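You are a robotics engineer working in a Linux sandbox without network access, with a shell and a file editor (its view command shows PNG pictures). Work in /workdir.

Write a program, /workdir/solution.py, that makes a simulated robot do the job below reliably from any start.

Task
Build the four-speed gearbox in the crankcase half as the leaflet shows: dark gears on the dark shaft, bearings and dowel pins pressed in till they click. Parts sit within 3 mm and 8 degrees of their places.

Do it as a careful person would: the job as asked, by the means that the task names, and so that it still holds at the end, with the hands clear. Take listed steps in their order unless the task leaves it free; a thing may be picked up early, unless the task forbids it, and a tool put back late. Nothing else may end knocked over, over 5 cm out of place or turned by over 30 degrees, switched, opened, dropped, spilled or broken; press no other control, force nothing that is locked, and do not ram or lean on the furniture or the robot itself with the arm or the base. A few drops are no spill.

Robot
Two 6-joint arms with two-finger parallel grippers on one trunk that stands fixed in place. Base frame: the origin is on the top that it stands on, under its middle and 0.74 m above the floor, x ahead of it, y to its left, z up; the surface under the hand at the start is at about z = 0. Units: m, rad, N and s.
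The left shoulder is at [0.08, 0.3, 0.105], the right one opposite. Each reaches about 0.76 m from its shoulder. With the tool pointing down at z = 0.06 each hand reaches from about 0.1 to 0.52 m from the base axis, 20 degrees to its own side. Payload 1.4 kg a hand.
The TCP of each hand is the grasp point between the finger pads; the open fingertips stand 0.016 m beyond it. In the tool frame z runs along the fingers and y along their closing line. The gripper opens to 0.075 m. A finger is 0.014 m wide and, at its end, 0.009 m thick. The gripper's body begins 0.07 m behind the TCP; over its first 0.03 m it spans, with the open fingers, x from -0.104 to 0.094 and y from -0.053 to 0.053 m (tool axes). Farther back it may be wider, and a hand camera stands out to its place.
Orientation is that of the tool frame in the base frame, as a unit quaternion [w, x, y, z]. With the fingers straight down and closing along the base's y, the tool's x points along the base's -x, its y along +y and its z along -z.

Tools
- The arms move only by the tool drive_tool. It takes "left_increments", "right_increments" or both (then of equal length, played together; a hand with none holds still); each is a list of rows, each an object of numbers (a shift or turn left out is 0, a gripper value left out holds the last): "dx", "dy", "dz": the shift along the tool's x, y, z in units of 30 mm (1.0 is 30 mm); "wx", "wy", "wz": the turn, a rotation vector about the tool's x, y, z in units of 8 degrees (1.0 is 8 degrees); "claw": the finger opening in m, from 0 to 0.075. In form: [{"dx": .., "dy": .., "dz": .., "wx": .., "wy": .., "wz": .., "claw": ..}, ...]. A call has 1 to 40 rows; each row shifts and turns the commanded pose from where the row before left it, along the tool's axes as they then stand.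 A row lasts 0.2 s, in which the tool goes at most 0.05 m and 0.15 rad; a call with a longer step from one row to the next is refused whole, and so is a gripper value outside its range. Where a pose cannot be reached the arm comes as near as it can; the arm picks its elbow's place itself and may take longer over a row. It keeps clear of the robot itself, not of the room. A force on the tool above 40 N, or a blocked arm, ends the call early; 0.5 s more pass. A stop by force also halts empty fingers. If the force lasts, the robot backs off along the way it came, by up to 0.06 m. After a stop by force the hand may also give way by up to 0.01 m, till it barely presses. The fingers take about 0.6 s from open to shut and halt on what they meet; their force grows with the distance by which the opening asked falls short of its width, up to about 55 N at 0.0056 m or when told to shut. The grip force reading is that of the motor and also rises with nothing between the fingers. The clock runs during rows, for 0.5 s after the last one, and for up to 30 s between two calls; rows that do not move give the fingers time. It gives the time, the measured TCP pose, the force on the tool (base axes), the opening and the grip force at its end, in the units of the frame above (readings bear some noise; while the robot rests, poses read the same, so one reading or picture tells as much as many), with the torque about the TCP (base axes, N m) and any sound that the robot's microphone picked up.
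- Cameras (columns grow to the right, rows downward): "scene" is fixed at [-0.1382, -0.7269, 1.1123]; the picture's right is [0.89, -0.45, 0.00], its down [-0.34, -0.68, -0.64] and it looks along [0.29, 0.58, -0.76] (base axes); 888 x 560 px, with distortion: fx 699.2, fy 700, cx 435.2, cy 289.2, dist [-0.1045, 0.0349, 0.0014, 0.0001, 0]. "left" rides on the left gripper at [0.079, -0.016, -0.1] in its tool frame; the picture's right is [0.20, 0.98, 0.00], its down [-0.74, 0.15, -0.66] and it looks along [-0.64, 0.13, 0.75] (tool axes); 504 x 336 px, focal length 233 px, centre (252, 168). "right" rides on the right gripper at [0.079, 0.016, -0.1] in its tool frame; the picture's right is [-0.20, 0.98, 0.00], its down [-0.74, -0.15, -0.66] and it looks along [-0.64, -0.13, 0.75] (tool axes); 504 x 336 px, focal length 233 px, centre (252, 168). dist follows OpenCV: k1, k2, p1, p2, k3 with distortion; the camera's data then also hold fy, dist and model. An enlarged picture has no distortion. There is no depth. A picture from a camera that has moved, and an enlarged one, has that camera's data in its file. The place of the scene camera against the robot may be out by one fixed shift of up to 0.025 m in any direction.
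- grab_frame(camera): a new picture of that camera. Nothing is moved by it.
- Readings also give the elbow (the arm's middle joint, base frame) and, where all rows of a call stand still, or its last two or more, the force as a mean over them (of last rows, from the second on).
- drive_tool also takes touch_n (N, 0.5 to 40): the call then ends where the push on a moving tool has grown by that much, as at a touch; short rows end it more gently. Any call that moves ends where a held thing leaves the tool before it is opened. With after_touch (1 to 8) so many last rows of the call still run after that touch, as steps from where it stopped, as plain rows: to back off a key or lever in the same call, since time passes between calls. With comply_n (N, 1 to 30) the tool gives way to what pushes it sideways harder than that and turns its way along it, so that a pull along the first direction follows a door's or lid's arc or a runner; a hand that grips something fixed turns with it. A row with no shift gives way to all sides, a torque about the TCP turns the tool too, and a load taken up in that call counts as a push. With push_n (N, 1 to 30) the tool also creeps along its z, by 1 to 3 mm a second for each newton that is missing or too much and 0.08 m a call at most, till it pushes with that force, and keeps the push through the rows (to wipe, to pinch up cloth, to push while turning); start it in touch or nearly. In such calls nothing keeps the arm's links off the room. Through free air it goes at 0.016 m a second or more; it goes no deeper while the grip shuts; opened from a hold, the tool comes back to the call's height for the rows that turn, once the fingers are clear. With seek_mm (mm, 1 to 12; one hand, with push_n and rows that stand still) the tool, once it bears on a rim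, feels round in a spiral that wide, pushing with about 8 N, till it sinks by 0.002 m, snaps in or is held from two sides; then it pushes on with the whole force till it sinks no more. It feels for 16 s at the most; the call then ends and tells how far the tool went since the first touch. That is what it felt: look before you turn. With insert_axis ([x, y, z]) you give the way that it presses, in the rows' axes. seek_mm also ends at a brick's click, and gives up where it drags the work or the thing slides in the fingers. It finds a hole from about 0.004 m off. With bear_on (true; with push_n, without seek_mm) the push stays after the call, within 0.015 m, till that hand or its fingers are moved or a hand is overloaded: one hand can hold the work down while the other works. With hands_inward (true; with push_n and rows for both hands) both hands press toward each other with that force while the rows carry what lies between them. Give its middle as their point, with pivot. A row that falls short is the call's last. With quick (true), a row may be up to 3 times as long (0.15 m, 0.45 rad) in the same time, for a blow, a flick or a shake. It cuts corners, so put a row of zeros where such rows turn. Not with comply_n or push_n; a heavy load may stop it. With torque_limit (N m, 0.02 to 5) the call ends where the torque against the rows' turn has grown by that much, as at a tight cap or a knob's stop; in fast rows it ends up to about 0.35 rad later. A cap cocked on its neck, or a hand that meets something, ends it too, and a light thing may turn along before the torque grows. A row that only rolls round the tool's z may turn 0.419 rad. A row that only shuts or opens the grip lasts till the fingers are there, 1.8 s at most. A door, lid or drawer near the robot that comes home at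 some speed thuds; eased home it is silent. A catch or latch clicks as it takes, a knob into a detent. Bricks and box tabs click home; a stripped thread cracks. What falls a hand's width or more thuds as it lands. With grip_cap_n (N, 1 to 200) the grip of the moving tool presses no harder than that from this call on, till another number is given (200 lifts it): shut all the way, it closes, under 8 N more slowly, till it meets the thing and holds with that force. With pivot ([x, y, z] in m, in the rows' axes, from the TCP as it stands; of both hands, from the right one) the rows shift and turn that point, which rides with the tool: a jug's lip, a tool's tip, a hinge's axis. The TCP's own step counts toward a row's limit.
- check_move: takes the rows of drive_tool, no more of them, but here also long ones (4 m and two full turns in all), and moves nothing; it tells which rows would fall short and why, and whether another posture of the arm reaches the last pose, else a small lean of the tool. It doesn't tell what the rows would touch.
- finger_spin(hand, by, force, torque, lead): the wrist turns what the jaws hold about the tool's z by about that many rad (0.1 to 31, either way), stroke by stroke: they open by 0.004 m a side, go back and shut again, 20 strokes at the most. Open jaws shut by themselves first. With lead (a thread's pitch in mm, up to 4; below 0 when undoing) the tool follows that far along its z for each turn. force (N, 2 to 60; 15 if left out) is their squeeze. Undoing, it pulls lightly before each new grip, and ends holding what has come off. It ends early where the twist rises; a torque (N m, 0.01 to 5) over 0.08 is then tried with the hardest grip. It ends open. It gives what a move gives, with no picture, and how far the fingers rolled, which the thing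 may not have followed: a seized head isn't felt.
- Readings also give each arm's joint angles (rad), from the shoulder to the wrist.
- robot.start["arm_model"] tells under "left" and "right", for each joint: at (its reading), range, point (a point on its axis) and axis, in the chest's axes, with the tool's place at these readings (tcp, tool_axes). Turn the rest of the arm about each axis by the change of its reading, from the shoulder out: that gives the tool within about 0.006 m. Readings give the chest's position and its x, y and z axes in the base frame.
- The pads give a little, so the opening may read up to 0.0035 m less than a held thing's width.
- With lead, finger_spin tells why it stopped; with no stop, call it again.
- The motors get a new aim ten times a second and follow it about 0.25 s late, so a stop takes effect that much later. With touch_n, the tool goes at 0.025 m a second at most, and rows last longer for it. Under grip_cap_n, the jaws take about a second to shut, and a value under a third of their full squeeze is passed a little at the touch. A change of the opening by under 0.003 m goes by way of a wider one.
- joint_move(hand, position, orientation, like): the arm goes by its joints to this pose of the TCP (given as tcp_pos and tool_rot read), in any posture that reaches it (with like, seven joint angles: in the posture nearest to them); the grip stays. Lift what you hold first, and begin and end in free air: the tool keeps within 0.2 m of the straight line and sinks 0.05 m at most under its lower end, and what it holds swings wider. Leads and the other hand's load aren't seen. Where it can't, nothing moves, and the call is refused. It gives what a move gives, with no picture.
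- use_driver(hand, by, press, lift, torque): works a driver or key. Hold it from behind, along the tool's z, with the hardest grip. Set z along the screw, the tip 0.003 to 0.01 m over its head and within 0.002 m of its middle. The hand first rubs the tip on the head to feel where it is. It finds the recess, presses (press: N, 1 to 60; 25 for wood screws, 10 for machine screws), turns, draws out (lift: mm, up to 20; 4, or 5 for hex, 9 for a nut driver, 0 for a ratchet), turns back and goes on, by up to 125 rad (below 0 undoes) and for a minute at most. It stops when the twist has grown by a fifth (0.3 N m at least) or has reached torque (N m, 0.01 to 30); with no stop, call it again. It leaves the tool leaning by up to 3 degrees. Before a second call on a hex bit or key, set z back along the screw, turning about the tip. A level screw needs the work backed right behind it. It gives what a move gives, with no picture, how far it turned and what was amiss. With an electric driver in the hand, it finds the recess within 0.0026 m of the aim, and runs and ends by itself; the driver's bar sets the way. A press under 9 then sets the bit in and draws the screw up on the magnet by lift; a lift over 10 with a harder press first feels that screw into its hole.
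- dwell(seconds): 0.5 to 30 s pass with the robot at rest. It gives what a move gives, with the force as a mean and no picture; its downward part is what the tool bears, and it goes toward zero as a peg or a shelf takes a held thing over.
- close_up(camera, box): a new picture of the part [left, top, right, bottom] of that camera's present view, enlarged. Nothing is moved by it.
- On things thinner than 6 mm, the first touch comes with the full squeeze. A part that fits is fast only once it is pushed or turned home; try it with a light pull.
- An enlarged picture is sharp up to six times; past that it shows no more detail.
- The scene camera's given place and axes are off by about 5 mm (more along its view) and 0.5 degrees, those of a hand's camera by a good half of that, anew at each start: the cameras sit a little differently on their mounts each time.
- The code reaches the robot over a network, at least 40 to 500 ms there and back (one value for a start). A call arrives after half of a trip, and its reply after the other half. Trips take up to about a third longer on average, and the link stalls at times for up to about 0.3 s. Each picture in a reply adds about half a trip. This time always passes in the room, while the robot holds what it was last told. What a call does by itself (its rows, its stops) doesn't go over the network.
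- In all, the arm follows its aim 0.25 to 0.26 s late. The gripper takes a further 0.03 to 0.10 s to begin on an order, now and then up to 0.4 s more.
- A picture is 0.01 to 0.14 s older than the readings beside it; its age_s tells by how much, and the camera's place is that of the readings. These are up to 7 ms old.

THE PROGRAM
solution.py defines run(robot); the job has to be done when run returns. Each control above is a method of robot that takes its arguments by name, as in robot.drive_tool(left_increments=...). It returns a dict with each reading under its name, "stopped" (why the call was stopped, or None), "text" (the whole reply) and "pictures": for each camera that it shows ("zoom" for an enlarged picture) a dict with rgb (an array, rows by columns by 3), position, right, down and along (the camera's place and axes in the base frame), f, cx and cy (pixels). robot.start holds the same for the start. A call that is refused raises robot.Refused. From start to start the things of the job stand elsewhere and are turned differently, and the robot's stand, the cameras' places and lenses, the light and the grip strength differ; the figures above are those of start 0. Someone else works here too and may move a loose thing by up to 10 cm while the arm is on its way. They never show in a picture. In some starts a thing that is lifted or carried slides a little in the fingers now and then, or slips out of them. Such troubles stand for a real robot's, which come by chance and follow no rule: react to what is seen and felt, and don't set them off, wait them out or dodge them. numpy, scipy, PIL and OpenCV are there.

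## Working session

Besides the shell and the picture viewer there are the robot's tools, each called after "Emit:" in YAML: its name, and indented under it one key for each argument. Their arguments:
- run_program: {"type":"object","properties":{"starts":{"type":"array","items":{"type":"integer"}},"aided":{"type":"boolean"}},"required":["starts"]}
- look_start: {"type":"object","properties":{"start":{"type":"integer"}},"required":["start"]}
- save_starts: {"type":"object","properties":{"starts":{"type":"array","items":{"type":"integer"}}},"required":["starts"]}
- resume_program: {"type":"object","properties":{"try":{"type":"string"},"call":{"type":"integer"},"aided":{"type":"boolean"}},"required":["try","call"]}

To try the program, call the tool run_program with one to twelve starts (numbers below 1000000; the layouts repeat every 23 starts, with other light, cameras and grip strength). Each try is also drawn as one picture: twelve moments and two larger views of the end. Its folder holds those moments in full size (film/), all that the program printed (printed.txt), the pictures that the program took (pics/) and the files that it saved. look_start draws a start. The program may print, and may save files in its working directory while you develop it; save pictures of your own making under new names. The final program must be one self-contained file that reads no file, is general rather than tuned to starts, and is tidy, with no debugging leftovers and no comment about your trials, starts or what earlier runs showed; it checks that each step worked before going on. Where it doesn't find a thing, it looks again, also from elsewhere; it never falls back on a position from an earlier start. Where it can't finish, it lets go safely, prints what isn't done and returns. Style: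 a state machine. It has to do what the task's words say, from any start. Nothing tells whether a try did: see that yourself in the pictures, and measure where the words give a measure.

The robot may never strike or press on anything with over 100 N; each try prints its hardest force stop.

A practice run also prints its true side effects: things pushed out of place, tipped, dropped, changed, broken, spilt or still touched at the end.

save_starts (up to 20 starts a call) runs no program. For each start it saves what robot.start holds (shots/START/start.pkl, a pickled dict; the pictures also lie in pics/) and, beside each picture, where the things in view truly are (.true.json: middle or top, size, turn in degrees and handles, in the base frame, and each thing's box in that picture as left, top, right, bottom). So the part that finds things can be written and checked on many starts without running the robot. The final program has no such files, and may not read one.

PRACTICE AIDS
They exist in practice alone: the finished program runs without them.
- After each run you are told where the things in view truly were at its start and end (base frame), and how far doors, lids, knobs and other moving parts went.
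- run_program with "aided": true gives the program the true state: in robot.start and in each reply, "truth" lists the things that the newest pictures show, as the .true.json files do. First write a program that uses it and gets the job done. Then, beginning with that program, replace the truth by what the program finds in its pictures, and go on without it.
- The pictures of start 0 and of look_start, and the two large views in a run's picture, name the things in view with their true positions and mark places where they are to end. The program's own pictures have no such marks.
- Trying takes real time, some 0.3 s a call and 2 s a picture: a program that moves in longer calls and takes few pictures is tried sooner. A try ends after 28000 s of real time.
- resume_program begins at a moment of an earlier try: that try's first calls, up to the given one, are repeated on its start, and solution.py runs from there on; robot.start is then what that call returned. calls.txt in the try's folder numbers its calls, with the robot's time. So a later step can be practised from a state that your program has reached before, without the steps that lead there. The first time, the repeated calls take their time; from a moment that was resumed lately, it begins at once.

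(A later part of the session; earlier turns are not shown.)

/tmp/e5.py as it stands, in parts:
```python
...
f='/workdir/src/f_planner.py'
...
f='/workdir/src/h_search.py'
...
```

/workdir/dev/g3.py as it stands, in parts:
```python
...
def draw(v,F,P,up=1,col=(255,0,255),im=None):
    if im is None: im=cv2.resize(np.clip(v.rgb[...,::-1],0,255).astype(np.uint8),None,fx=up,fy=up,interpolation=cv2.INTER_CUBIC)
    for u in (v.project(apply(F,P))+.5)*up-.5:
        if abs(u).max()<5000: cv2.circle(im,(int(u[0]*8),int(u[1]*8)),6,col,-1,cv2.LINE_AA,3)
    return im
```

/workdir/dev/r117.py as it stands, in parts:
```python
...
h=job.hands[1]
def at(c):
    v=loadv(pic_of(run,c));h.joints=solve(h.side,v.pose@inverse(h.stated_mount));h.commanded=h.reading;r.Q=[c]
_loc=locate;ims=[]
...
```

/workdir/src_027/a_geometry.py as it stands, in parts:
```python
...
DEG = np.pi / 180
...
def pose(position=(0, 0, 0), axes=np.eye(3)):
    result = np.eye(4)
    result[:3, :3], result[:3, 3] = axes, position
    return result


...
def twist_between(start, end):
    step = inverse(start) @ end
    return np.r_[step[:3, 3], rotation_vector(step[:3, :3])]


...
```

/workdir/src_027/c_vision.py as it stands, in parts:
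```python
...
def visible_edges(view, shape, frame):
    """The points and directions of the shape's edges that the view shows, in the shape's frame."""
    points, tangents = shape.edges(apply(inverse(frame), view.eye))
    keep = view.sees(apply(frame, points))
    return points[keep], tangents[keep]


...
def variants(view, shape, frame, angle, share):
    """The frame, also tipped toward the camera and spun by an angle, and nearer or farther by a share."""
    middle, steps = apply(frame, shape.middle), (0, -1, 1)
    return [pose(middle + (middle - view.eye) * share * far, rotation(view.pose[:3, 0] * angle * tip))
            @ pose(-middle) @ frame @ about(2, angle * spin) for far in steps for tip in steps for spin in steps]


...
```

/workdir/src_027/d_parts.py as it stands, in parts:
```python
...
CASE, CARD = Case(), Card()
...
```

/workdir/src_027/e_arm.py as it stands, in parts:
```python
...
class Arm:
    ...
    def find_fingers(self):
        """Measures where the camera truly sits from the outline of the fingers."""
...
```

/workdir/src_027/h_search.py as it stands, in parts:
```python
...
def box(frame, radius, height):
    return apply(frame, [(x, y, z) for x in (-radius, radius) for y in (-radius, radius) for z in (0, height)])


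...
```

```bash
cd /workdir; cat src/c_vision.py; cat src/h_search.py
```

```text
# ---------------------------------------------------------------- fitting shapes to pictures

class View:
    """A picture, its lens, the pose of its camera and what hides things from it."""
    DIRECTIONS = 12

    def __init__(self, picture):
        left, _, right = np.linalg.svd(np.array([picture[key] for key in ("right", "down", "along")], float).T)
        self.pose = pose(picture["position"], left @ right)
        self.focal = np.array([picture["f"], picture.get("fy", picture["f"])], float)
        self.centre = np.array([picture["cx"], picture["cy"]]) - 0.5
        self.distortion = picture.get("dist")
        self.rgb = np.asarray(picture["rgb"], np.float32)
        self.size = np.array(self.rgb.shape[1::-1])
        self.blockers = []
        self.cache = {}

    @property
    def eye(self):
        return self.pose[:3, 3]

    def distort(self, plane):
        if self.distortion is None:
            return plane
        k1, k2, p1, p2, k3 = self.distortion
        x, y = np.clip(plane[..., 0], -1.3, 1.3), np.clip(plane[..., 1], -1.3, 1.3)
        r2 = x * x + y * y
        gain = 1 + r2 * (k1 + r2 * (k2 + r2 * k3))
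        return np.stack([x * gain + 2 * p1 * x * y + p2 * (r2 + 2 * x * x),
                         y * gain + p1 * (r2 + 2 * y * y) + 2 * p2 * x * y], -1)

    def project(self, points):
        local = apply(inverse(self.pose), points)
        return self.distort(local[..., :2] / np.maximum(local[..., 2:], 1e-4)) * self.focal + self.centre

    def on_plane(self, pixels, height):
        """Where the rays through these pixels meet a level plane."""
        wanted = (np.asarray(pixels, float) - self.centre) / self.focal
        plane = wanted
        for _ in range(6):
            plane = plane + wanted - self.distort(plane)
        rays = np.concatenate([plane, np.ones_like(plane[..., :1])], -1) @ self.pose[:3, :3].T
        return self.eye + rays * (height - self.eye[2]) / np.minimum(rays[..., 2:], -1e-3)

    def scale(self, point):
        """Pixels to a metre at this point."""
        return self.focal[0] / max((point - self.eye) @ self.pose[:3, 2], 0.02)

    def contains(self, pixels, border=2):
        return np.all((pixels >= border) & (pixels < self.size - border - 1), axis=-1)

    def sees(self, points):
        clear = self.contains(self.project(points))
        for shape, frame in self.blockers:
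            back = inverse(frame)
            clear &= ~shape.hides(apply(back, points), apply(back, self.eye), 0.7 * MM)
        return clear

    def gradients(self, shrink=1):
        """Colour gradients along x and y and the local brightness, as seven channels."""
        if ("gradients", shrink) not in self.cache:
            image = self.rgb
            if shrink > 1:
                image = cv2.resize(image, None, fx=1 / shrink, fy=1 / shrink, interpolation=cv2.INTER_AREA)
            image = cv2.GaussianBlur(image, (0, 0), 0.8)
            grey = image.mean(2, keepdims=True)
            image = grey + 2 * (image - grey)
            level = cv2.GaussianBlur(grey, (0, 0), 2.5) + 40
            self.cache["gradients", shrink] = (cv2.Sobel(image, -1, 1, 0, scale=1 / 8),
                                               cv2.Sobel(image, -1, 0, 1, scale=1 / 8), level)
        return self.cache["gradients", shrink]

    def edge_maps(self, shrink):
        """For each direction, how surely an edge with that normal runs by each pixel."""
        if ("maps", shrink) not in self.cache:
            gx, gy, level = self.gradients(shrink)
            xx, xy, yy = (gx * gx).mean(2), (gx * gy).mean(2), (gy * gy).mean(2)
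            size = np.sqrt(xx + yy)
            normal = 0.5 * np.arctan2(2 * xy, xx - yy)
            strength = edge_strength(size / level) * np.clip(size / (cv2.dilate(size, np.ones((3, 3))) + 1e-6), 0, 1) ** 3
            maps = []
            for k in range(self.DIRECTIONS):
                match = strength * np.maximum(np.cos(2 * (normal - k * np.pi / self.DIRECTIONS)), 0) ** 3
                maps.append(cv2.GaussianBlur(cv2.dilate(match.astype(np.float32), np.ones((2, 2))), (0, 0), 0.6))
            self.cache["maps", shrink] = np.array(maps)
        return self.cache["maps", shrink]

    def tinted(self, points, tint):
        """For rows of points, how far the colour at each lies within a tint's ranges."""
        if tint not in self.cache:
            red, green, blue = np.moveaxis(np.log(cv2.GaussianBlur(self.rgb, (0, 0), 0.7) + 12), -1, 0)
            a, b = red - green, blue - green
            self.cache[tint] = ((a > tint[0]) & (a < tint[1]) & (b > tint[2]) & (b < tint[3])).astype(np.float32)
        return sample(self.cache[tint], self.project(points))


def edge_strength(contrast):
    return contrast ** 2 / (contrast ** 2 + 0.018 ** 2)


def sample(image, pixels):
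    pixels = pixels.astype(np.float32)
    return cv2.remap(image, pixels[..., 0], pixels[..., 1], cv2.INTER_LINEAR, borderMode=cv2.BORDER_REPLICATE)


def visible_edges(view, shape, frame):
    """The points and directions of the shape's edges that the view shows, in the shape's frame."""
    points, tangents = shape.edges(apply(inverse(frame), view.eye))
    keep = view.sees(apply(frame, points))
    return points[keep], tangents[keep]


def image_edges(view, frame, points, tangents):
    pixels = view.project(apply(frame, points))
    along = unit(view.project(apply(frame, points + 0.1 * MM * tangents)) - pixels)
    return pixels, np.stack([-along[:, 1], along[:, 0]], 1)


def nearest_edges(view, pixels, normals, reach):
    """Across each outline point, the offset to the likeliest edge and that edge's strength."""
    gx, gy, level = view.gradients()
    steps = np.arange(-np.ceil(2 * reach) - 2, np.ceil(2 * reach) + 3)
    line = pixels[:, None] + steps[None, :, None] * normals[:, None]
    gx, gy, nx, ny = sample(gx, line), sample(gy, line), normals[:, 0, None, None], normals[:, 1, None, None]
    across = np.sqrt(((gx * nx + gy * ny) ** 2).mean(2))
    along = np.sqrt(((gy * nx - gx * ny) ** 2).mean(2))
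    before, middle, after = across[:, :-2], across[:, 1:-1], across[:, 2:]
    contrast = middle / sample(level, line)[:, 1:-1]
    strength = edge_strength(contrast) * (middle ** 2 / (middle ** 2 + along[:, 1:-1] ** 2 + 1e-9)) ** 3
    strength *= (middle >= before) & (middle > after)
    offset = steps[1:-1] + np.clip(0.5 * (before - after) / np.minimum(before + after - 2 * middle, -1e-6), -0.5, 0.5)
    best = np.argmax(strength * contrast ** 0.3 * np.exp(-0.5 * (offset / reach) ** 2), axis=1)
    rows = np.arange(len(pixels))
    return offset[rows, best], strength[rows, best]


@dataclass
class Fit:
    """A shape's pose, the share of its visible outline found there, how well the pose is fixed, and the share found
    of the edges that run in the least supported direction."""
    frame: np.ndarray
    quality: float = 0.0
    count: int = 0
    information: np.ndarray = None
    weakest: float = 0.0


def refine(view, shape, frame, spread, reach, prior=None):
    """Moves a shape until its outline lies on the picture's edges; spread is the prior's uncertainty."""
    prior = frame if prior is None else prior
    stiffness = np.diag(1 / np.asarray(spread, float) ** 2)
    result = Fit(frame)
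    for number, width in enumerate(np.r_[np.geomspace(max(reach, 1.2), 1.2, 6), 1.2, 1.2]):
        if number % 3 == 0:
            points, tangents = visible_edges(view, shape, frame)
            if len(points) < 8:
                return result
        pixels, normals = image_edges(view, frame, points, tangents)
        offset, strength = nearest_edges(view, pixels, normals, width)
        strength = strength * view.contains(pixels)
        shifted = view.project(apply(frame, points + 1e-5 * np.eye(3)[:, None]))
        shift = ((shifted - pixels) * normals).sum(-1).T / 1e-5
        slope = np.hstack([shift, np.cross(points, shift)])
        step, pull = np.zeros(6), stiffness @ twist_between(frame, prior)
        for _ in range(3):
            weight = strength / (1 + ((offset - slope @ step) / width) ** 2) ** 2 / width ** 2
            information = slope.T @ (weight[:, None] * slope) * min(1.0, 80 / len(offset))
            push = slope.T @ (weight * offset) * min(1.0, 80 / len(offset))
            step = np.linalg.solve(information + stiffness, push + pull)
        frame = nudged(frame, step)
        found = strength * np.exp(-0.5 * ((offset - slope @ step) / 1.2) ** 2)
        shares = np.linalg.solve(normals.T @ normals + np.eye(2), normals.T @ (found[:, None] * normals))
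        result = Fit(frame, float(found.mean()), len(offset), information, float(np.linalg.eigvals(shares).real.min()))
    return result


def slide(view, shape, frame, radius, count, level=False, whole=False):
    """Slides the outline, or what is in view of it, over the picture by up to radius (m), across the view or level;
    gives the best scores and their frames. In a whole outline, rare directions count for more than common ones."""
    points, tangents = shape.edges(apply(inverse(frame), view.eye)) if whole else visible_edges(view, shape, frame)
    if len(points) < 12:
        return []
    middle = apply(frame, shape.middle)
    scale = view.scale(middle)
    shrink = int(np.clip(round(scale * shape.grain), 1, 4))
    every = max(1, len(points) // 150)
    pixels, normals = image_edges(view, frame, points[::every], tangents[::every])
    maps = view.edge_maps(shrink)
    span = int(np.ceil(radius * scale / shrink))
    bins = np.rint(np.arctan2(normals[:, 1], normals[:, 0]) / np.pi * view.DIRECTIONS).astype(int) % view.DIRECTIONS
    weights = np.maximum(np.bincount(bins, minlength=view.DIRECTIONS), 1) ** (-0.6 if whole else 0.0)
    totals = np.zeros((view.DIRECTIONS, 2 * span + 1, 2 * span + 1), np.float32)
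    for (x, y), k in zip(((pixels + 0.5) / shrink + 0.5).astype(int).tolist(), bins.tolist()):
        x0, y0 = max(x - span, 0), max(y - span, 0)
        patch = maps[k, y0:max(y + span + 1, 0), x0:max(x + span + 1, 0)]
        x0, y0 = x0 - x + span, y0 - y + span
        totals[k, y0:y0 + patch.shape[0], x0:x0 + patch.shape[1]] += patch
    total = np.tensordot(weights / weights[bins].sum(), totals, 1)
    rows, columns = np.nonzero(total >= cv2.dilate(total, np.ones((5, 5))))
    hits = []
    for index in np.argsort(-total[rows, columns])[:count]:
        shift = np.array([columns[index] - span, rows[index] - span]) * shrink
        move = view.on_plane(view.project(middle) + shift, middle[2]) - middle if level \
            else view.pose[:3, :2] @ shift / scale
        hits.append((total[rows[index], columns[index]], pose(move) @ frame))
    return hits


def variants(view, shape, frame, angle, share):
    """The frame, also tipped toward the camera and spun by an angle, and nearer or farther by a share."""
    middle, steps = apply(frame, shape.middle), (0, -1, 1)
    return [pose(middle + (middle - view.eye) * share * far, rotation(view.pose[:3, 0] * angle * tip))
            @ pose(-middle) @ frame @ about(2, angle * spin) for far in steps for tip in steps for spin in steps]


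def locate(view, shape, frame, spread, radius, tries=3, level=False, starts=None):
    """Finds a shape within radius (m) of a frame or of other starts, whichever way its teeth stand."""
    spins = np.arange(4) * np.pi / 2 / shape.teeth if shape.teeth else [0.0]
    hits = [hit for start in starts or [frame] for spin in spins
            for hit in slide(view, shape, start @ about(2, spin), radius, tries, level)]
    hits.sort(key=lambda hit: -hit[0])
    reach = 2.0 * np.clip(round(view.scale(apply(frame, shape.middle)) * shape.grain), 1, 4)
    fits = [refine(view, shape, start, spread, reach, frame @ about(2, twist_between(frame, start)[5]))
            for _, start in hits[:tries]]
    best = max(fits, key=lambda fit: fit.quality, default=Fit(frame))
    if best.quality > 0.35 and not level:
        prior = frame @ about(2, twist_between(frame, best.frame)[5])
        best = max(best, refine(view, shape, best.frame, spread, 1.5 * reach, prior), key=lambda fit: fit.quality)
    return best
# ---------------------------------------------------------------- finding parts

GRID = 4 * MM
LEAST_EVIDENCE = {name: 12 if name == "dowel pin" else 35 for name in KINDS}
STANDING_SPREAD = [3 * MM, 3 * MM, 4 * MM, 0.6 * DEG, 0.6 * DEG, 1]
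LYING_SPREAD = [4 * MM, 6 * MM, 8 * MM, 8 * DEG, 1 * DEG, 1]
FREE_SPREAD = [8 * MM, 8 * MM, 8 * MM, 15 * DEG, 15 * DEG, 1]


def tint_marks(view, kind, frame):
    """The points of a part at which the view should show a tint, in the part's frame, and that tint."""
    eye = apply(inverse(frame), view.eye)
    if not stands(frame) and (kind.tall or unit(eye)[2] < 0.3):
        return np.outer([0.2, 0.4, 0.6, 0.8], kind.shape.height * UP), TINTS[kind.flank]
    hidden = kind.shape.hides(kind.marks, eye, -0.3 * MM)
    return kind.marks if kind.tall or hidden.all() else kind.marks[~hidden], TINTS[kind.tint]


def tint_scores(view, kind, stance, places):
    """For parts in a stance at these places: is the kind's tint at its marks, and not beside its outline?"""
    shape, axis, feet = kind.shape, stance[:3, 2], places + stance[:3, 3]
    aside = unit(np.cross(feet - view.eye, axis))[:, None]
    away = np.cross(axis, aside)
    drums = shape.drums[:3] if kind.tall else shape.drums[-1:]
    beside = [(side * (radius + 5 * MM), 0, height) for radius, low, high in drums
              for height in np.arange(high - 2 * MM, low, -25 * MM) for side in (-1, 1)]
    if stands(stance):
        beside += [(0, drums[0][0] + 6 * MM, shape.height), (0, -shape.radius - 6 * MM, 0)]
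    else:
        beside += [(0, 0, shape.height + 9 * MM), (0, 0, -9 * MM)]
    beside = np.array(beside)
    outside = feet[:, None] + beside[:, :1] * aside + beside[:, 1:2] * away + beside[:, 2:] * axis
    marks, tint = tint_marks(view, kind, pose(places.mean(0)) @ stance)
    return view.tinted(places[:, None] + apply(stance, marks), tint).mean(1) * (1 - view.tinted(outside, tint).mean(1))


def outline_evidence(part, fit):
    """The length of outline that a fit explains. For a fallen part it counts only if edges of all directions agree."""
    length = max(fit.quality - 0.45, 0) * fit.count * part.shape.spacing / MM
    return length if part.tidy else length * np.interp(fit.weakest, [0.2, 0.5], [0, 0.8 if part.propped else 0.9])


def weigh(view, part, fit):
    """The evidence that a fit gives for a part: outline explained, as far as the tint agrees."""
    whole = len(part.shape.edges(apply(inverse(fit.frame), view.eye))[0])
    marks, tint = tint_marks(view, part.kind, fit.frame)
    marks = apply(fit.frame, marks)
    marks = marks[view.sees(marks)]
    if fit.count < 0.55 * whole or not len(marks):
        return 0.0
    return outline_evidence(part, fit) * np.interp(view.tinted(marks[None], tint).mean(), [0.15, 0.25, 0.6], [0, 0.6, 1])


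def convincing(part):
    return part.evidence > 2.5 * LEAST_EVIDENCE[part.name]


def slewed(part, angles):
    """The part's frame, turned on the bench about its middle."""
    return list(pose(part.place) @ about(2, np.array(angles)) @ pose(-part.place) @ part.frame)


def examine(view, part):
    """The part as the view shows it near where it is supposed to rest."""
    shape, frame = part.shape, part.frame
    if part.propped:
        fit = locate(view, shape, frame, FREE_SPREAD, 8 * MM, starts=variants(view, shape, frame, 8 * DEG, 0.04))
    elif part.standing:
        fit = locate(view, shape, frame, STANDING_SPREAD, 8 * MM, 2, level=True)
    else:
        fit = locate(view, shape, frame, LYING_SPREAD, 12 * MM, 3, True, slewed(part, np.arange(-8, 9, 2) * DEG))
    origin = fit.frame[:3, 3] if part.propped else view.on_plane(view.project(fit.frame[:3, 3]), frame[2, 3])
    brightness = np.median(sample(view.rgb, view.project(apply(fit.frame, part.kind.marks))[None]))
    return replace(part, frame=part.resting(pose(origin, fit.frame[:3, :3])), evidence=weigh(view, part, fit),
                   brightness=float(brightness))


def grounded(view, part):
    """The part as it would rest on the bare bench, in the same line of sight."""
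    rest = Part(part.name, np.eye(4)).resting(part.frame)
    middle = apply(rest, part.shape.middle)
    seen = view.on_plane(view.project(apply(part.frame, part.shape.middle)), middle[2])
    return Part(part.name, pose(seen - middle) @ rest)


def rivals(view, part, names):
    """What else a part might be: one on the bare bench, one that lies the other way round, or a ring or gear of much
    the same size."""
    others = [grounded(view, part)] if part.propped else []
    if part.kind.tall and not part.standing:
        ends_swapped = pose(part.shape.middle) @ about(0, np.pi) @ pose(-part.shape.middle)
        others.append(replace(part, frame=part.frame @ ends_swapped if part.propped else slewed(part, [np.pi])[0]))
    return others + [replace(part, name=name) for name in names if name != part.name and part.standing
                     and not (part.kind.tall or KINDS[name].tall) and abs(KINDS[name].shape.radius - part.shape.radius) < 5 * MM]


def in_view(view, parts, count):
    """The likeliest of these parts that are not hidden."""
    return [part for part in distinct(parts, 0.3) if view.sees(apply(part.frame, [0.8 * part.shape.height * UP]))[0]][:count]


def tint_suspects(view, region, name, stances):
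    """Where in a region (a grid of places on the bench) the tints suggest a part in one of these stances."""
    kind, shown = KINDS[name], view.contains(view.project(region + 0.02 * UP), -10)
    if not shown.any():
        return []
    scores = np.zeros((len(stances), *shown.shape), np.float32)
    for layer, stance in zip(scores, stances):
        layer[shown] = np.concatenate([tint_scores(view, kind, stance, places)
                                       for places in np.array_split(region[shown], min(4, shown.sum()))])
        layer[:] = 0.5 * layer + 0.5 * cv2.blur(layer, (3, 3))
    best = scores.max(0)
    peaks = np.argwhere((best >= cv2.dilate(best, np.ones((7, 7)))) & (best > 0.2))
    return in_view(view, [Part(name, pose(region[i, j]) @ stances[scores[:, i, j].argmax()], best[i, j]) for i, j in peaks], 7)


def outline_suspects(view, name, anchors, radius):
    """Where within a radius of these frames the edges suggest a part, the likeliest first."""
    kind = KINDS[name]
    hits = [hit for anchor in anchors if view.contains(view.project(apply(anchor, kind.shape.middle)), -30)
            for hit in slide(view, kind.shape, anchor, radius, 2, level=True, whole=True)]
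    hits.sort(key=lambda hit: -hit[0])
    return [Part(name, frame, score * (0.3 + tint_scores(view, kind, frame, np.zeros((1, 3)))[0])) for score, frame in hits[:150]]


def suspects(view, region, name, stances):
    anchors = [pose(place) @ stance for place in region[11::22, 11::22].reshape(-1, 3) for stance in stances]
    return distinct(tint_suspects(view, region, name, stances) + in_view(view, outline_suspects(view, name, anchors, 0.05), 3), 0.1)


def propped_suspects(view, region, name, bench):
    """Where the edges suggest a part that has come to rest in any pose on or against something."""
    shape, places = KINDS[name].shape, region[4::8, 4::8].reshape(-1, 3)
    central = np.linalg.norm(places - places.mean(0), axis=1) < 0.135
    places = places[central & (bench.room(places) < max(shape.radius, shape.height / 2))]
    places[:, 2] = bench.support(places, 5 * MM)
    step = 9 * DEG if shape.height > 0.05 else 22 * DEG
    turns = [about(2, yaw) @ about(1, tip) @ pose(-shape.middle) for tip in np.array([4, 25, 48, 70, 90]) * DEG
             for yaw in np.arange(0, 2 * np.pi, step / np.sin(tip))]
    turns = [raised(turn, -np.min(part_balls(shape, turn) @ [0, 0, 1, -1])) for turn in turns]
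    places = places[places[:, 2] < (0.06 if KINDS[name].slight else 0.13)]
    parts = outline_suspects(view, name, [pose(place) @ turn for place in places for turn in turns], 0.02)
    parts = [replace(part, propped=True) for part in parts if bench.bears(part)]
    fits = [refine(view, shape, part.frame, FREE_SPREAD, 5 * MM * view.scale(part.frame[:3, 3])) for part in parts]
    return in_view(view, [replace(part, frame=fit.frame, evidence=fit.weakest * fit.quality * np.sqrt(fit.count))
                          for part, fit in zip(parts, fits)], 6)


def detect(look, view, region, bench, names, known, lost, hunted):
    """The parts of these kinds that a view shows in a region, the doubtful ones checked by a closer look. A find may turn
    out to be of another known kind. The lost kinds may have fallen over, and the hunted ones onto something."""
    parts = [part for name in names for part in suspects(view, region, name, [pose(HOLDER_FOOT * UP * (name in IN_HOLDER))])]
    for name in lost.intersection(names):
        parts += suspects(view, region, name, about(2, np.arange(0, 360, 12) * DEG) @ KINDS[name].lying)
        parts += suspects(view, region, name, [np.eye(4)]) if name in IN_HOLDER else []
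    parts = [examine(view, part) for part in parts if part.name not in lost or bench.bears(part)]
    finds = confirmed(look, view, [replace(part, propped=part.name in lost and bench.props(part)) for part in parts], known)
    fresh = [find for find in finds if all(np.linalg.norm(find.place - part.place) > 0.015 for part in bench.loose)]
    for name in hunted.intersection(names).difference(find.name for find in fresh if convincing(find)):
        parts = [examine(view, part) for part in propped_suspects(view, region, name, bench)]
        finds += [find for find in confirmed(look, view, parts, []) if bench.bears(find)]
    return distinct(finds)


def confirmed(look, view, parts, known):
    """Those of these parts or of their rivals that hold up, where need be in an enlarged picture."""
    finds = []
    for part in distinct([part for part in parts if part.evidence > 0.4 * LEAST_EVIDENCE[part.name]])[:12]:
        sure = convincing(part) and part.tidy
        closer = view if sure else look(box(part.frame, part.shape.radius + 0.012, part.shape.height))
        finds += [examine(closer, other) for other in (part, *rivals(view, part, known))]
    return distinct([find for find in finds if find.evidence > LEAST_EVIDENCE[find.name] * (1 if find.tidy else 1.3)])


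def distinct(parts, share=1.0):
    """Of parts that claim the same place, the one with the most evidence; share scales the room that each takes.
    A propped part that is seen convincingly may overlap a part of another kind."""
    parts = sorted(parts, key=lambda part: -part.evidence)
    places, radii, kept = np.array([part.place for part in parts]), np.array([part.shape.radius for part in parts]), []
    names, leaning = np.array([part.name for part in parts]), np.array([part.propped and convincing(part) for part in parts])
    for index in range(len(parts)):
        shares = np.where((leaning[kept] | leaning[index]) & (names[kept] != names[index]), 0.6 * share, share)
        if np.all(np.linalg.norm(places[kept] - places[index], axis=1) > shares * (radii[kept] + radii[index])):
            kept.append(index)
    return [parts[index] for index in kept]


def paired(shafts):
    """The two shafts that stand side by side in their holder, the darker one as the main shaft."""
    pairs = [(a, b) for a in shafts for b in shafts
             if a.brightness < b.brightness and abs(np.linalg.norm(a.place - b.place) - HOLDER_PITCH) < 7 * MM]
    pair = max(pairs, key=lambda pair: pair[0].evidence * pair[1].evidence, default=())
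    return [Part(name, shaft.frame, shaft.evidence, shaft.brightness) for name, shaft in zip(IN_HOLDER, pair)]


def grid(low, high):
    """Places on the bench between two corners."""
    return np.stack(np.meshgrid(np.arange(low[0], high[0], GRID), np.arange(low[1], high[1], GRID), [0.0]), -1)[:, :, 0]


def box(frame, radius, height):
    return apply(frame, [(x, y, z) for x in (-radius, radius) for y in (-radius, radius) for z in (0, height)])


def beam(start, end, radius):
    return post(radius, np.linalg.norm(end - start) / MM), pose(start, swing(UP, unit(end - start)))


class Lookout:
    """The scene camera. The bench frame is its frame, levelled by the case."""
    CASE_SPREAD = [0.02, 0.02, 0.02, 1 * DEG, 1 * DEG, 0.1]
    CARD_SPREAD = [0.02, 0.02, 3 * MM, 0.6 * DEG, 1 * DEG, 2 * DEG]
    SPAN = 0.165

    def __init__(self, robot, bench):
        self.robot, self.bench = robot, bench
        self.whole = View(robot.start["pictures"]["scene"])

    def look(self, points=None):
        view = take_picture(self.robot, "scene", self.whole, points)
        view.pose = self.whole.pose
        view.blockers = [beam(np.zeros(3), UP, 30)]
        for arm in self.bench.arms:
            frames = links(arm.side, arm.joints)
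            chain = [shoulder(arm.side) * [1, 1, 0]] + [frame[:3, 3] for frame in frames]
            view.blockers += [beam(start, end, 48) for start, end in zip(chain, chain[1:])]
        return view

    def find_case(self):
        """Finds the case and levels the camera by it; tells whether it was seen."""
        view = self.look()
        anchors = [pose([x, y, 0]) @ about(2, yaw * DEG) for x in (0.28, 0.44) for y in np.arange(-0.56, 0.5, 0.16)
                   for yaw in range(-24, 25, 6)]
        anchors = [frame for frame in anchors if view.contains(view.project(frame[:3, 3]))]
        hits = sorted((hit for frame in anchors for hit in slide(view, CASE, frame, 0.09, 2, level=True, whole=True)),
                      key=lambda hit: -hit[0])
        fits = [refine(view, CASE, frame, self.CASE_SPREAD, 2) for _, frame in hits[:10]]
        if not fits:
            return False
        frame = max(fits, key=lambda fit: (fit.quality - 0.3) * fit.count).frame
        view = self.look(box(frame @ pose(CASE.middle), 0.1, 0))
        fit = locate(view, CASE, frame, self.CASE_SPREAD, 6 * MM, 6, starts=variants(view, CASE, frame, 2 * DEG, 0.02))
        if fit.quality < 0.55 or fit.count < 300:
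            return False
        self.bench.case = upright(raised(fit.frame, -fit.frame[2, 3]))
        self.whole.pose = self.bench.case @ inverse(fit.frame) @ self.whole.pose
        return True

    def find_card(self):
        """Finds the leaflet's card behind the case; tells whether it was seen."""
        view = self.look()
        starts = [pose(self.bench.case[:3, 3] + [x, y, 0]) for x in (0.15, 0.185, 0.22) for y in np.linspace(-0.06, 0.06, 5)]
        hits = sorted((hit for frame in starts for hit in slide(view, CARD, frame, 0.025, 3, level=True)),
                      key=lambda hit: -hit[0])
        fits = [refine(view, CARD, frame, self.CARD_SPREAD, reach) for _, frame in hits[:10] for reach in (4, 8)]
        fit = max(fits, key=lambda fit: fit.quality, default=Fit(starts[0]))
        self.bench.card = upright(raised(fit.frame, -fit.frame[2, 3]))
        return fit.quality > 0.6

    def tiles(self):
        """The middles of enlarged views that cover the bench round the case."""
        middles = [np.array([x, self.bench.case[1, 3] + y, 0]) for x in (0.21, 0.51) for y in (-0.32, 0, 0.32)]
        return [middle for middle in middles if self.whole.contains(self.whole.project(box(pose(middle), 0.1, 0))).any()]
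```

```bash
cd /workdir/dev; time OMP_NUM_THREADS=1 python3 r117.py; cat ed.py; cat build.py; nproc
```

```text
True True case [ 376.7 -295.6    0. ] 0.007959408836829092 card [ 522.3 -226.2    0. ]
    Fingers 0.77 284 [ 1.7 -0.4 -3.3] [-0.  -0.1 -0.1]
    Case 0.47 962 [-29.8  -4.1 -27.9] [-0.3  1.2  2.3]
    Case 0.53 957 [-38.2  -5.4 -17.8] [0.1 3.9 3.1]
False
    Case 0.14 908 [-10.1  -9.9  -4.3] [0.3 0.  0.6]
    Case 0.15 944 [-20.6   5.3   4.8] [ 1.2 -2.3  5. ]
False
    Case 0.47 960 [-29.3  -4.3 -28.4] [-0.3  1.1  2.2]
    Case 0.52 956 [-38.6  -5.5 -17.2] [-0.2  4.   2.8]
False
    Case 0.14 919 [-5.2 -7.  -8.1] [ 0.1 -0.5  0.9]
    Case 0.15 947 [-16.5   3.    0.1] [ 1.4 -3.6  5.4]
False
def sub(path, old, new, count=1):
    s=open(path).read(); assert old in s, (path, old); open(path,'w').write(s.replace(old,new,count))
def cut(path, start, end, new):
    s=open(path).read(); a=s.index(start); b=s.index(end,a) if end else len(s); open(path,'w').write(s[:a]+new+s[b:])
import glob,sys
src='\n\n\n'.join(open(f).read().rstrip('\n') for f in sorted(glob.glob('/workdir/src/*.py')))+'\n'
if len(sys.argv)>1 and sys.argv[1]=='final': open('/workdir/solution.py','w').write(src);sys.exit()
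opts=dict(VERBOSE=0,STOP_AFTER=0,DROP={});extra=''
for a in sys.argv[1:]:
    if '=' in a: k,v=a.split('=',1);opts[k]=eval(v)
    else: extra+=open(a).read()
open('/workdir/solution.py','w').write(src+''.join(f'{k}={v!r}\n' for k,v in opts.items())+open('/workdir/dev/hooks.py').read()+extra)
2
real	0m3.876s
user	0m3.694s
sys	0m0.109s
```

```bash
cd /workdir/dev; cat > r117b.py <<'EOF'
from r117 import *
import r117
at(41);h.find_fingers()
for c in (42,43,51,52):
    at(c)
    case=b.case
    view=h.view(box(case@pose(CASE.middle),0.13,0))
    view.blockers=[bl for bl in view.blockers if bl[0] is not CASE]
    fit=_loc(view,CASE,case,h.CASE_SPREAD,0.05) if False else r117._loc(view,CASE,case,h.CASE_SPREAD,0.05)
    print(c,'first',round(fit.quality,2))
    w=r117._loc(view,CASE,case,h.CASE_SPREAD,0.075,6,starts=variants(view,CASE,case,4*DEG,0.05))
    fit=max(fit,w,key=lambda f:f.quality)
    print('  wider',round(fit.quality,2),mm((fit.frame-case)[:3,3]))
    for k in range(3):
        w=r117._loc(view,CASE,fit.frame,h.CASE_SPREAD,0.012,6,starts=variants(view,CASE,fit.frame,4*DEG,0.05))
        fit=max(fit,w,key=lambda f:f.quality)
        print('  again',round(w.quality,2),w.count,mm((w.frame-case)[:3,3]),(twist_between(case,w.frame)[3:]/DEG).round(1))
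    im=draw(view,fit.frame,visible_edges(view,CASE,fit.frame)[0],1)
    cv2.imwrite(f'/tmp/r117_{c}.png',im)
EOF
time OMP_NUM_THREADS=1 python3 r117b.py; ls ../runs/027_start117 | head; sed -n 36,56p ../runs/027_start117/calls.txt | cut -c1-200
```

```text
True True case [ 376.7 -295.6    0. ] 0.007959408836829092 card [ 522.3 -226.2    0. ]
    Fingers 0.77 284 [ 1.7 -0.4 -3.3] [-0.  -0.1 -0.1]
42 first 0.47
  wider 0.53 [-38.2  -5.4 -17.8]
  again 0.76 933 [-40.7  -4.2 -13.7] [-1.1  7.4  1.4]
  again 0.76 933 [-40.8  -4.2 -13.6] [-1.1  7.5  1.4]
  again 0.76 933 [-40.8  -4.2 -13.6] [-1.1  7.5  1.4]
43 first 0.44
  wider 0.5 [-39.4  -3.3 -13.7]
  again 0.78 933 [-40.8  -4.2 -13.7] [-1.   7.5  1.4]
  again 0.78 933 [-40.9  -4.2 -13.7] [-1.1  7.5  1.4]
  again 0.78 933 [-40.9  -4.2 -13.7] [-1.1  7.5  1.4]
51 first 0.47
  wider 0.52 [-38.6  -5.5 -17.2]
  again 0.76 935 [-40.6  -4.4 -13.6] [-1.1  7.4  1.4]
  again 0.76 935 [-40.7  -4.4 -13.5] [-1.1  7.4  1.4]
  again 0.76 935 [-40.7  -4.4 -13.5] [-1.1  7.4  1.4]
52 first 0.49
  wider 0.5 [-39.1  -3.7 -13.6]
  again 0.79 935 [-40.8  -4.5 -13.4] [-1.1  7.5  1.4]
  again 0.79 935 [-40.8  -4.5 -13.4] [-1.1  7.5  1.4]
  again 0.79 935 [-40.8  -4.5 -13.4] [-1.1  7.5  1.4]
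calls.txt
film
film.png
pics
printed.txt
solution.py
36 105.5 s close_up
37 105.9 s close_up
38 109.9 s drive_tool
39 113.6 s drive_tool
40 117.1 s drive_tool
41 117.3 s grab_frame
42 117.7 s close_up
43 118.6 s close_up
44 122.8 s drive_tool
45 123.0 s close_up
46 126.5 s close_up
47 126.9 s close_up
48 127.3 s close_up
49 130.9 s drive_tool
50 131.1 s grab_frame
51 131.5 s close_up
52 132.4 s close_up
53 136.6 s drive_tool
54 136.8 s close_up
55 140.4 s close_up
56 144.3 s drive_tool
real	0m7.750s
user	0m7.627s
sys	0m0.081s
```

```bash
cd /workdir; cat src/e_arm.py | sed -n 1,375p
```

```text
# ---------------------------------------------------------------- the robot

DOWN = about(1, np.pi)
JOINT_LOW = np.array([-2.583, -1.535, 0.035, -1.535, 0.035, -2.059])
JOINT_HIGH = np.array([3.019, 2.059, 3.054, 1.535, 3.106, 2.059])
UPPER_ARM, FOREARM, WRIST, TOOL = 0.264, np.array([0.245, 0, 0.06]), 0.074, np.array([0.044, 0, 0.1662])
WIDEST = 0.075
TIP_BACK, TIP_FRONT, TIP = -6.5 * MM, 5.3 * MM, 16.7 * MM


def shoulder(side):
    return np.array([0.06, 0.3 * side, 0.105])


def links(side, joints):
    """The frames of the upper arm, the forearm, the wrist and the tool."""
    q = np.moveaxis(joints, -1, 0)
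    upper = pose(shoulder(side)) @ about(2, -side * q[0]) @ pose([0.02, 0, 0]) @ about(1, q[1])
    fore = upper @ pose(UPPER_ARM * UP) @ about(1, q[2] - np.pi / 2)
    wrist = fore @ pose(FOREARM) @ about(1, q[3] - np.pi / 2) @ pose(-WRIST * UP)
    return upper, fore, wrist, wrist @ about(0, side * (q[4] - np.pi / 2)) @ about(2, side * q[5]) @ DOWN @ pose(TOOL)


def solve(side, frames):
    """The joint angles for these tool frames; not a number where they are out of reach."""
    x, y, z = np.moveaxis(apply(frames, -TOOL) - shoulder(side), -1, 0)
    yaw = np.arctan2(y, x)
    hand = about(2, -yaw) @ frames @ DOWN
    pitch = np.arctan2(hand[..., 0, 2], hand[..., 2, 2])
    out, up, reach = np.hypot(x, y) - 0.02 + WRIST * np.sin(pitch), z + WRIST * np.cos(pitch), np.linalg.norm(FOREARM)
    cosine = (out ** 2 + up ** 2 - UPPER_ARM ** 2 - reach ** 2) / (2 * UPPER_ARM * reach)
    bend = np.arccos(np.where(np.abs(cosine) <= 1, cosine, np.nan))
    lift = np.arctan2(out, up) - np.arctan2(reach * np.sin(bend), UPPER_ARM + reach * cosine)
    elbow = bend + np.arctan2(FOREARM[2], FOREARM[0])
    return np.stack([-side * yaw, lift, elbow, pitch + np.pi - lift - elbow,
                     np.pi / 2 - side * np.arcsin(np.clip(hand[..., 1, 2], -1, 1)),
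                     side * np.arctan2(hand[..., 1, 0], hand[..., 1, 1])], -1)


def joint_room(joints):
    """How far a posture is from the nearest joint limit or from the stretched elbow."""
    room = np.minimum(joints - JOINT_LOW, JOINT_HIGH - joints).min(-1)
    return np.nan_to_num(np.minimum(room, 0.5 * (joints[..., 2] - 0.45)), nan=-1.0)


class Fingers:
    """The two fingers as the hand camera sees them, in the tool frame."""
    SECTIONS = [(15.3, -5.5, 3.3), (-12, -31, 8), (-45, -75, 22), (-61, -95, 25)]
    middle = np.zeros(3)
    grain, teeth = 0.5 * MM, 0

    def __init__(self, opening):
        self.half = opening / 2 / MM
        self.pieces = [Convex([(x, side * (self.half + y), z) for z, back, thick in pair
                               for x in (back, 5) for y in (0, thick)])
                       for side in (-1, 1) for pair in zip(self.SECTIONS, self.SECTIONS[1:])]

    def edges(self, eye):
        curves = []
        for side in (-1, 1):
            lines = [[(4.7, 3.3, 13.8), (4.7, 8.0, -12), (4.7, 22.1, -45.2)], [(5, 1, 15.3), (5, 2.4, 15.3)]]
            if side * eye[1] < (self.half - 2) * MM:
                lines += [[(3.5, 0, 14.5), (-4.5, 0, 14.5)], [(-9.9, 0, 11.8), (-42, 1.4, -25.2)]]
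            if abs(eye[1] - side * self.half * MM) > 2 * MM:
                lines.append([(4.7, 0, 13.8), (4.7, 2.3, -35.2)])
            curves += [polyline((np.array(line) + [0, self.half, 0]) * [MM, side * MM, MM], 1.2 * MM) for line in lines]
        return joined(curves)

    def hides(self, points, eye, margin):
        return np.any([piece.hides(points, eye, margin) for piece in self.pieces], 0)


class Calibration:
    """Learns from things seen with the hand camera how far the arm truly is from its readings.

    Its values are the joints' offsets and gains, the wrist's sag, the stand's pose and a local rest at the tool."""
    REST = np.array([0, 0.4, 1.3, 1.4, np.pi / 2, 0])
    LOCAL = np.r_[[1.0 * MM] * 3, [0.3 * DEG] * 3]
    SPREAD = np.r_[np.array([0.6, 0.5, 0.5, 2.5, 1.8, 2.5] + [0.5] * 6 + [1.0]) * DEG,
                   np.array([18, 18, 4]) * MM, np.array([0.4, 0.7, 0.4]) * DEG, LOCAL]

    def __init__(self, side):
        self.side, self.values, self.covariance = side, np.zeros(len(self.SPREAD)), np.diag(self.SPREAD ** 2)
        self.learnt_at = None

    def offsets(self, joints, values):
        offsets = values[:6] + values[6:12] * np.sin(joints - self.REST)
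        offsets[..., 3] += values[12] * np.sin(joints[..., 1:4].sum(-1))
        return offsets

    def stand(self, values):
        return nudged(pose(shoulder(self.side)), values[13:19]) @ pose(-shoulder(self.side))

    def tool(self, joints, values=None):
        joints, values = np.asarray(joints), self.values if values is None else values
        return nudged(self.stand(values) @ links(self.side, joints + self.offsets(joints, values))[-1], values[19:])

    def joints(self, frames):
        local = nudged(np.eye(4), self.values[19:])
        true = solve(self.side, inverse(self.stand(self.values)) @ frames @ inverse(local))
        return true - self.offsets(true - self.offsets(true, self.values), self.values)

    def learn(self, joints, seen, expected, noise):
        """A Kalman update: the thing with this pose in the tool frame stands at expected."""
        def miss(values):
            return twist_between(expected, self.tool(joints, values) @ seen)
        if self.learnt_at is not None:
            kept = np.r_[np.ones(19), np.full(6, 0.95 * np.exp(-np.linalg.norm(joints - self.learnt_at) / 0.25))]
            self.values = self.values * kept
            self.covariance = self.covariance * np.outer(kept, kept) + np.diag((1 - kept ** 2) * self.SPREAD ** 2)
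        values = self.values
        for _ in range(2):
            slope = np.stack([(miss(values + 1e-6 * step) - miss(values)) / 1e-6 for step in np.eye(len(values))], 1)
            surprise = miss(values) + slope @ (self.values - values)
            total = slope @ self.covariance @ slope.T + noise
            excess = max(0.0, surprise @ np.linalg.solve(total, surprise) / 12 - 1)
            covariance = self.covariance + np.diag(np.r_[np.zeros(19), excess * self.LOCAL ** 2])
            gain = covariance @ slope.T @ np.linalg.inv(slope @ covariance @ slope.T + noise)
            values = self.values - gain @ surprise
        self.values, self.covariance, self.learnt_at = values, covariance - gain @ slope @ covariance, joints


class Interrupted(Exception):
    """A move ended early."""


def row(twist):
    return dict(zip(("dx", "dy", "dz", "wx", "wy", "wz"), map(float, twist / np.repeat([0.03, 8 * DEG], 3))))


class Arm:
    """One arm with its gripper and camera. Frames are in the bench frame, as calibrated so far.

    A joint moves only once its aim leads it by more than a dead band, whose middle and width are learnt on the way;
    at the shoulder both grow with the arm's reach."""
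    STIFFNESS = np.array([80, 80, 80, 40, 15, 15.0])
    LEVERS = np.array([0.4, 0.35, 0.35, 0.24, 0.17, 0.05])
    PROBES = 1e-6 * np.vstack([np.zeros(6), np.eye(6)])
    SHOULDER, FINE = 1, [1, 3, 4]

    def __init__(self, robot, name):
        self.robot, self.name, self.side = robot, name, 1 if name == "left" else -1
        self.calibration = Calibration(self.side)
        self.clicked = self.popped = False
        self.load, self.friction = 0.0, 2.5
        self.note(robot.start)
        self.commanded = self.reading
        self.sag, self.band = np.array([0, -4, -3, 0, 0, 0]) * 1e-3, np.array([5, 19, 15, 14, 11, 10]) * 1e-3
        self.lens = View(robot.start["pictures"][name])
        self.stated_mount = inverse(self.commanded) @ self.lens.pose
        self.mount = self.stated_mount

    def note(self, reply):
        w, x, y, z = reply[self.name + "_tool_rot"]
        tool = pose(reply[self.name + "_tcp_pos"], Rotation.from_quat([x, y, z, w]).as_matrix())
        self.posture = list(map(float, reply[self.name + "_joint angles"]))
        self.joints = np.nanmean([solve(self.side, tool), np.delete(self.posture, 2)], 0)
        self.opening = reply[self.name + "_gripper_width"]
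        self.force = np.array(reply.get(self.name + "_mean force") or reply[self.name + "_wrist_force"])
        heard = str(reply.get("heard"))
        self.clicked = self.clicked or "snap" in heard or "click" in heard
        self.popped = self.popped or "pop" in heard

    @property
    def reading(self):
        return links(self.side, self.joints)[-1]

    @property
    def tool(self):
        return self.calibration.tool(self.joints)

    @property
    def aim(self):
        return solve(self.side, self.commanded)

    @property
    def foot(self):
        return self.calibration.stand(self.calibration.values) @ pose(shoulder(self.side))

    def joints_for(self, frames):
        return self.calibration.joints(frames)

    def slopes(self, point):
        """How a point of the tool moves with each joint."""
        places = apply(self.calibration.tool(self.joints + self.PROBES), point)
        return (places[1:] - places[0]) / 1e-6

    def strain(self, joints):
        """By how much each joint's sag and dead band are scaled in a posture."""
        reach = np.linalg.norm((links(self.side, joints)[2][:3, 3] - shoulder(self.side))[:2])
        return np.where(np.arange(6) == self.SHOULDER, max(reach / 0.33, 0.45), 1.0)

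    def balanced(self, joints):
        """The aim that holds a posture against sag and load, in the middle of the dead bands."""
        heights = links(self.side, joints + self.PROBES)[-1][:, 2, 3]
        return joints + self.sag * self.strain(joints) + self.load * (heights[1:] - heights[0]) / 1e-6 / self.STIFFNESS

    def anchor(self):
        """Makes the present pose the commanded one, which the robot changes untold where it stops or falls short."""
        reading = self.reading
        x, y, z, w = Rotation.from_matrix(reading[:3, :3]).as_quat().tolist()
        with suppress(self.robot.Refused):
            self.note(self.robot.joint_move(hand=self.name, position=reading[:3, 3].tolist(), orientation=[w, x, y, z],
                                            like=self.posture))
            self.commanded = reading

    def reaches(self, frame):
        """Asks the robot whether it would go straight to a frame."""
        joints = self.joints_for(frame)
        if np.isnan(joints).any():
            return False
        twist = twist_between(self.commanded, links(self.side, joints)[-1])
        return "fall short" not in self.robot.check_move(**{self.name + "_increments": [row(twist)]})["text"]

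    def send(self, rows):
        reply = self.robot.drive_tool(**{self.name + "_increments": rows})
        self.note(reply)
        if reply["stopped"]:
            self.commanded = self.reading
            raise Interrupted(reply["stopped"])

    def command(self, aims, opening=None, rest=1):
        """Takes the commanded pose through these joint postures, in steps as fine as the robot takes them."""
        rows, commanded = [], self.commanded
        for end in links(self.side, np.array(aims))[-1]:
            twist = twist_between(commanded, end)
            count = int(max(np.linalg.norm(twist[:3]) / 0.049, np.linalg.norm(twist[3:]) / 0.148)) + 1
            for station in between(commanded, end, np.arange(1, count + 1) / count):
                step = twist_between(commanded, station).round(4)
                commanded = nudged(commanded, step)
                rows.append((row(step), commanded))
        rows += [({}, commanded) for _ in range(rest)]
        if opening is not None:
            rows[0][0]["claw"] = float(min(opening, WIDEST))
        for first in range(0, len(rows), 40):
            batch = rows[first:first + 40]
            try:
                self.send([increments for increments, _ in batch])
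            except self.robot.Refused as refusal:
                raise Interrupted(str(refusal)) from refusal
            self.commanded = batch[-1][1]

    def follow(self, path, opening=None, rest=1, free=True, leading=None):
        """Drives through postures, leading each joint by its dead band; free tells that nothing should be touched."""
        start = last = self.joints
        if leading is None:
            leading = np.clip((self.aim - self.balanced(start)) / (self.band * self.strain(start)), -1, 1)
        aims, turn = [], start
        for joints in path:
            turn = np.where((joints - last) * (last - turn) < 0, last, turn)
            leading = np.clip(leading + (joints - last) * self.LEVERS / (0.3 * MM), -1, 1)
            aims.append(self.balanced(joints) + self.band * self.strain(joints) * leading)
            last = joints
        self.command(aims, opening, rest)
        if self_room(self.side, np.array(aims), hand_balls(self.side, self.opening)).min() < 4 * MM:
            self.anchor()
        if free:
            self.check_free(last)
            surprise = np.clip((last - self.joints) / self.strain(last), -0.008, 0.008) * (np.abs(leading) == 1)
            telling = ((self.joints - turn) * leading > 0.004) | (surprise * leading > 0.003)
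            self.sag = np.clip(self.sag + 0.25 * surprise * telling, -0.025, 0.025)
            self.band = np.clip(self.band + 0.12 * surprise * leading * telling, 0.002, 0.035)

    def check_free(self, goal):
        """Makes sure that the tool has reached a posture and feels no more than the usual friction."""
        force, limit = np.linalg.norm(self.force), 5 + 3.5 * self.friction
        self.friction += 0.1 * (min(force, limit) - self.friction)
        if force > limit or np.linalg.norm((links(self.side, goal)[-1] - self.reading)[:3, 3]) > 0.025:
            raise Interrupted("something holds the hand back")

    def line(self, goal, stride=0.01, **options):
        """Moves the tool straight to a frame."""
        twist = twist_between(self.tool, goal)
        count = int(max(np.linalg.norm(twist[:3]), 0.2 * np.linalg.norm(twist[3:])) / stride) + 1
        path = self.joints_for(between(self.tool, goal, np.arange(1, count + 1) / count))
        if np.isnan(path).any() or joint_room(path[-1]) < -0.1:
            raise Interrupted("out of reach")
        self.follow(np.clip(path, JOINT_LOW + 0.02, JOINT_HIGH - 0.02), **options)

    def nudge(self, change, rows=1, free=True):
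        """Turns some joints, while friction holds the others still."""
        self.follow(self.joints + np.outer(np.arange(1, rows + 1) / rows, change), free=free, leading=np.sign(change))

    def fine_change(self, point, target):
        """The turns of shoulder and wrist that bring a point of the tool to a target, and how far each moves it."""
        slopes, change = self.slopes(point), np.zeros(6)
        change[self.FINE] = np.linalg.solve(slopes[self.FINE].T, target - apply(self.tool, point))
        return change, np.abs(change) * np.linalg.norm(slopes, axis=1)

    def centre(self, point, target, height, tolerance, tries=7, free=True):
        """Brings a point of the tool to a height over a target, so that the shoulder alone would take it there."""
        for _ in range(tries):
            change, ways = self.fine_change(point, target)
            lift = self.slopes(point)[self.SHOULDER, 2]
            change[self.SHOULDER] += height / lift
            ways[self.SHOULDER] = abs(change[self.SHOULDER] * lift)
            amiss = ways > np.where(np.arange(6) == self.SHOULDER, tolerance[1], tolerance[0])
            if not amiss.any():
                return True
            self.nudge(change * amiss, free=free)
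        return False

    def lower(self, point, height, free=False):
        """Takes a point of the tool down or up to a height with the shoulder alone, which keeps it over its place."""
        way = height - apply(self.tool, point)[2]
        change = np.eye(6)[self.SHOULDER] * way / self.slopes(point)[self.SHOULDER, 2]
        self.nudge(change, int(abs(way) / (2.5 * MM)) + 1, free)

    def bear(self, newtons):
        """Stretches the soft joints so that the fingertips press straight down with this force."""
        change = self.slopes(TIP * UP) @ (self.force - newtons * UP) / self.STIFFNESS
        self.command(self.aim + np.outer([0.33, 0.67, 1], change))

    def ease(self):
        """Takes back what the arm presses with."""
        for _ in range(3):
            self.command([self.balanced(self.joints)], rest=0)
            if np.linalg.norm(self.force) < 6:
                break

    def press(self, gently=False):
        """Presses down ever harder till something clicks."""
        for newtons in (10, 15) if gently else (10, 16, 22, 27):
            if not self.clicked:
                self.bear(newtons)
        self.ease()

    def grip(self, opening):
        self.send([{"claw": float(min(opening, WIDEST))}])

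    def look(self, points=None):
        """A picture from the resting hand's camera, enlarged round these points if they are given."""
        for _ in range(2):
            self.lens.pose = self.tool @ self.mount
            view = take_picture(self.robot, self.name, self.lens, points)
            drift = twist_between(self.reading @ self.stated_mount, view.pose)
            if np.linalg.norm(drift[:3]) < 1.8 * MM:
                break
            self.send([{}])
        self.stated_mount = nudged(self.stated_mount, 0.2 * np.clip(drift, -1.8 * MM, 1.8 * MM))
        self.joints = solve(self.side, view.pose @ inverse(self.stated_mount))
        view.pose, view.blockers = self.tool @ self.mount, [(Fingers(self.opening), self.tool)]
        return view

    def find_fingers(self):
        """Measures where the camera truly sits from the outline of the fingers."""
        for view in (self.lens, self.look()):
            view.pose, view.blockers = self.mount, []
            fit = locate(view, Fingers(self.opening), np.eye(4), [4 * MM] * 3 + [0.3 * DEG] * 3, 8 * MM)
            if fit.quality > 0.55:
                self.mount = inverse(fit.frame) @ self.mount
                return

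    def learn(self, view, fit, expected, doubt):
        """Improves the calibration by a fit of a thing known to be at expected, give or take doubt along and about
        the bench's axes. The view and the fit move along."""
        before, axes = self.tool, np.kron(np.eye(2), expected[:3, :3])
        noise = np.linalg.inv(fit.information + np.diag([1e3] * 3 + [1.0] * 3)) + axes.T @ np.diag(np.square(doubt)) @ axes
        self.calibration.learn(self.joints, inverse(before) @ fit.frame, expected, noise)
        change = self.tool @ inverse(before)
        fit.frame = change @ fit.frame
        view.pose, view.blockers[0] = change @ view.pose, (Fingers(self.opening), self.tool)


def take_picture(robot, camera, whole, points):
    """The camera's picture, enlarged as far as these points allow; whole is a full view from the same place."""
    if points is not None:
        pixels = np.clip(whole.project(np.asarray(points)), 0, whole.size)
        low, high = pixels.min(0), pixels.max(0)
        share = max(((high - low) / whole.size).max(), 1 / 6)
        if share < 0.9:
            corner = np.clip((low + high - share * whole.size) / 2, 0, (1 - share) * whole.size)
            box = [int(round(value)) for value in (*corner, *(corner + share * whole.size))]
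            return View(robot.close_up(camera=camera, box=box)["pictures"]["zoom"])
    return View(robot.grab_frame(camera=camera)["pictures"][camera])
```

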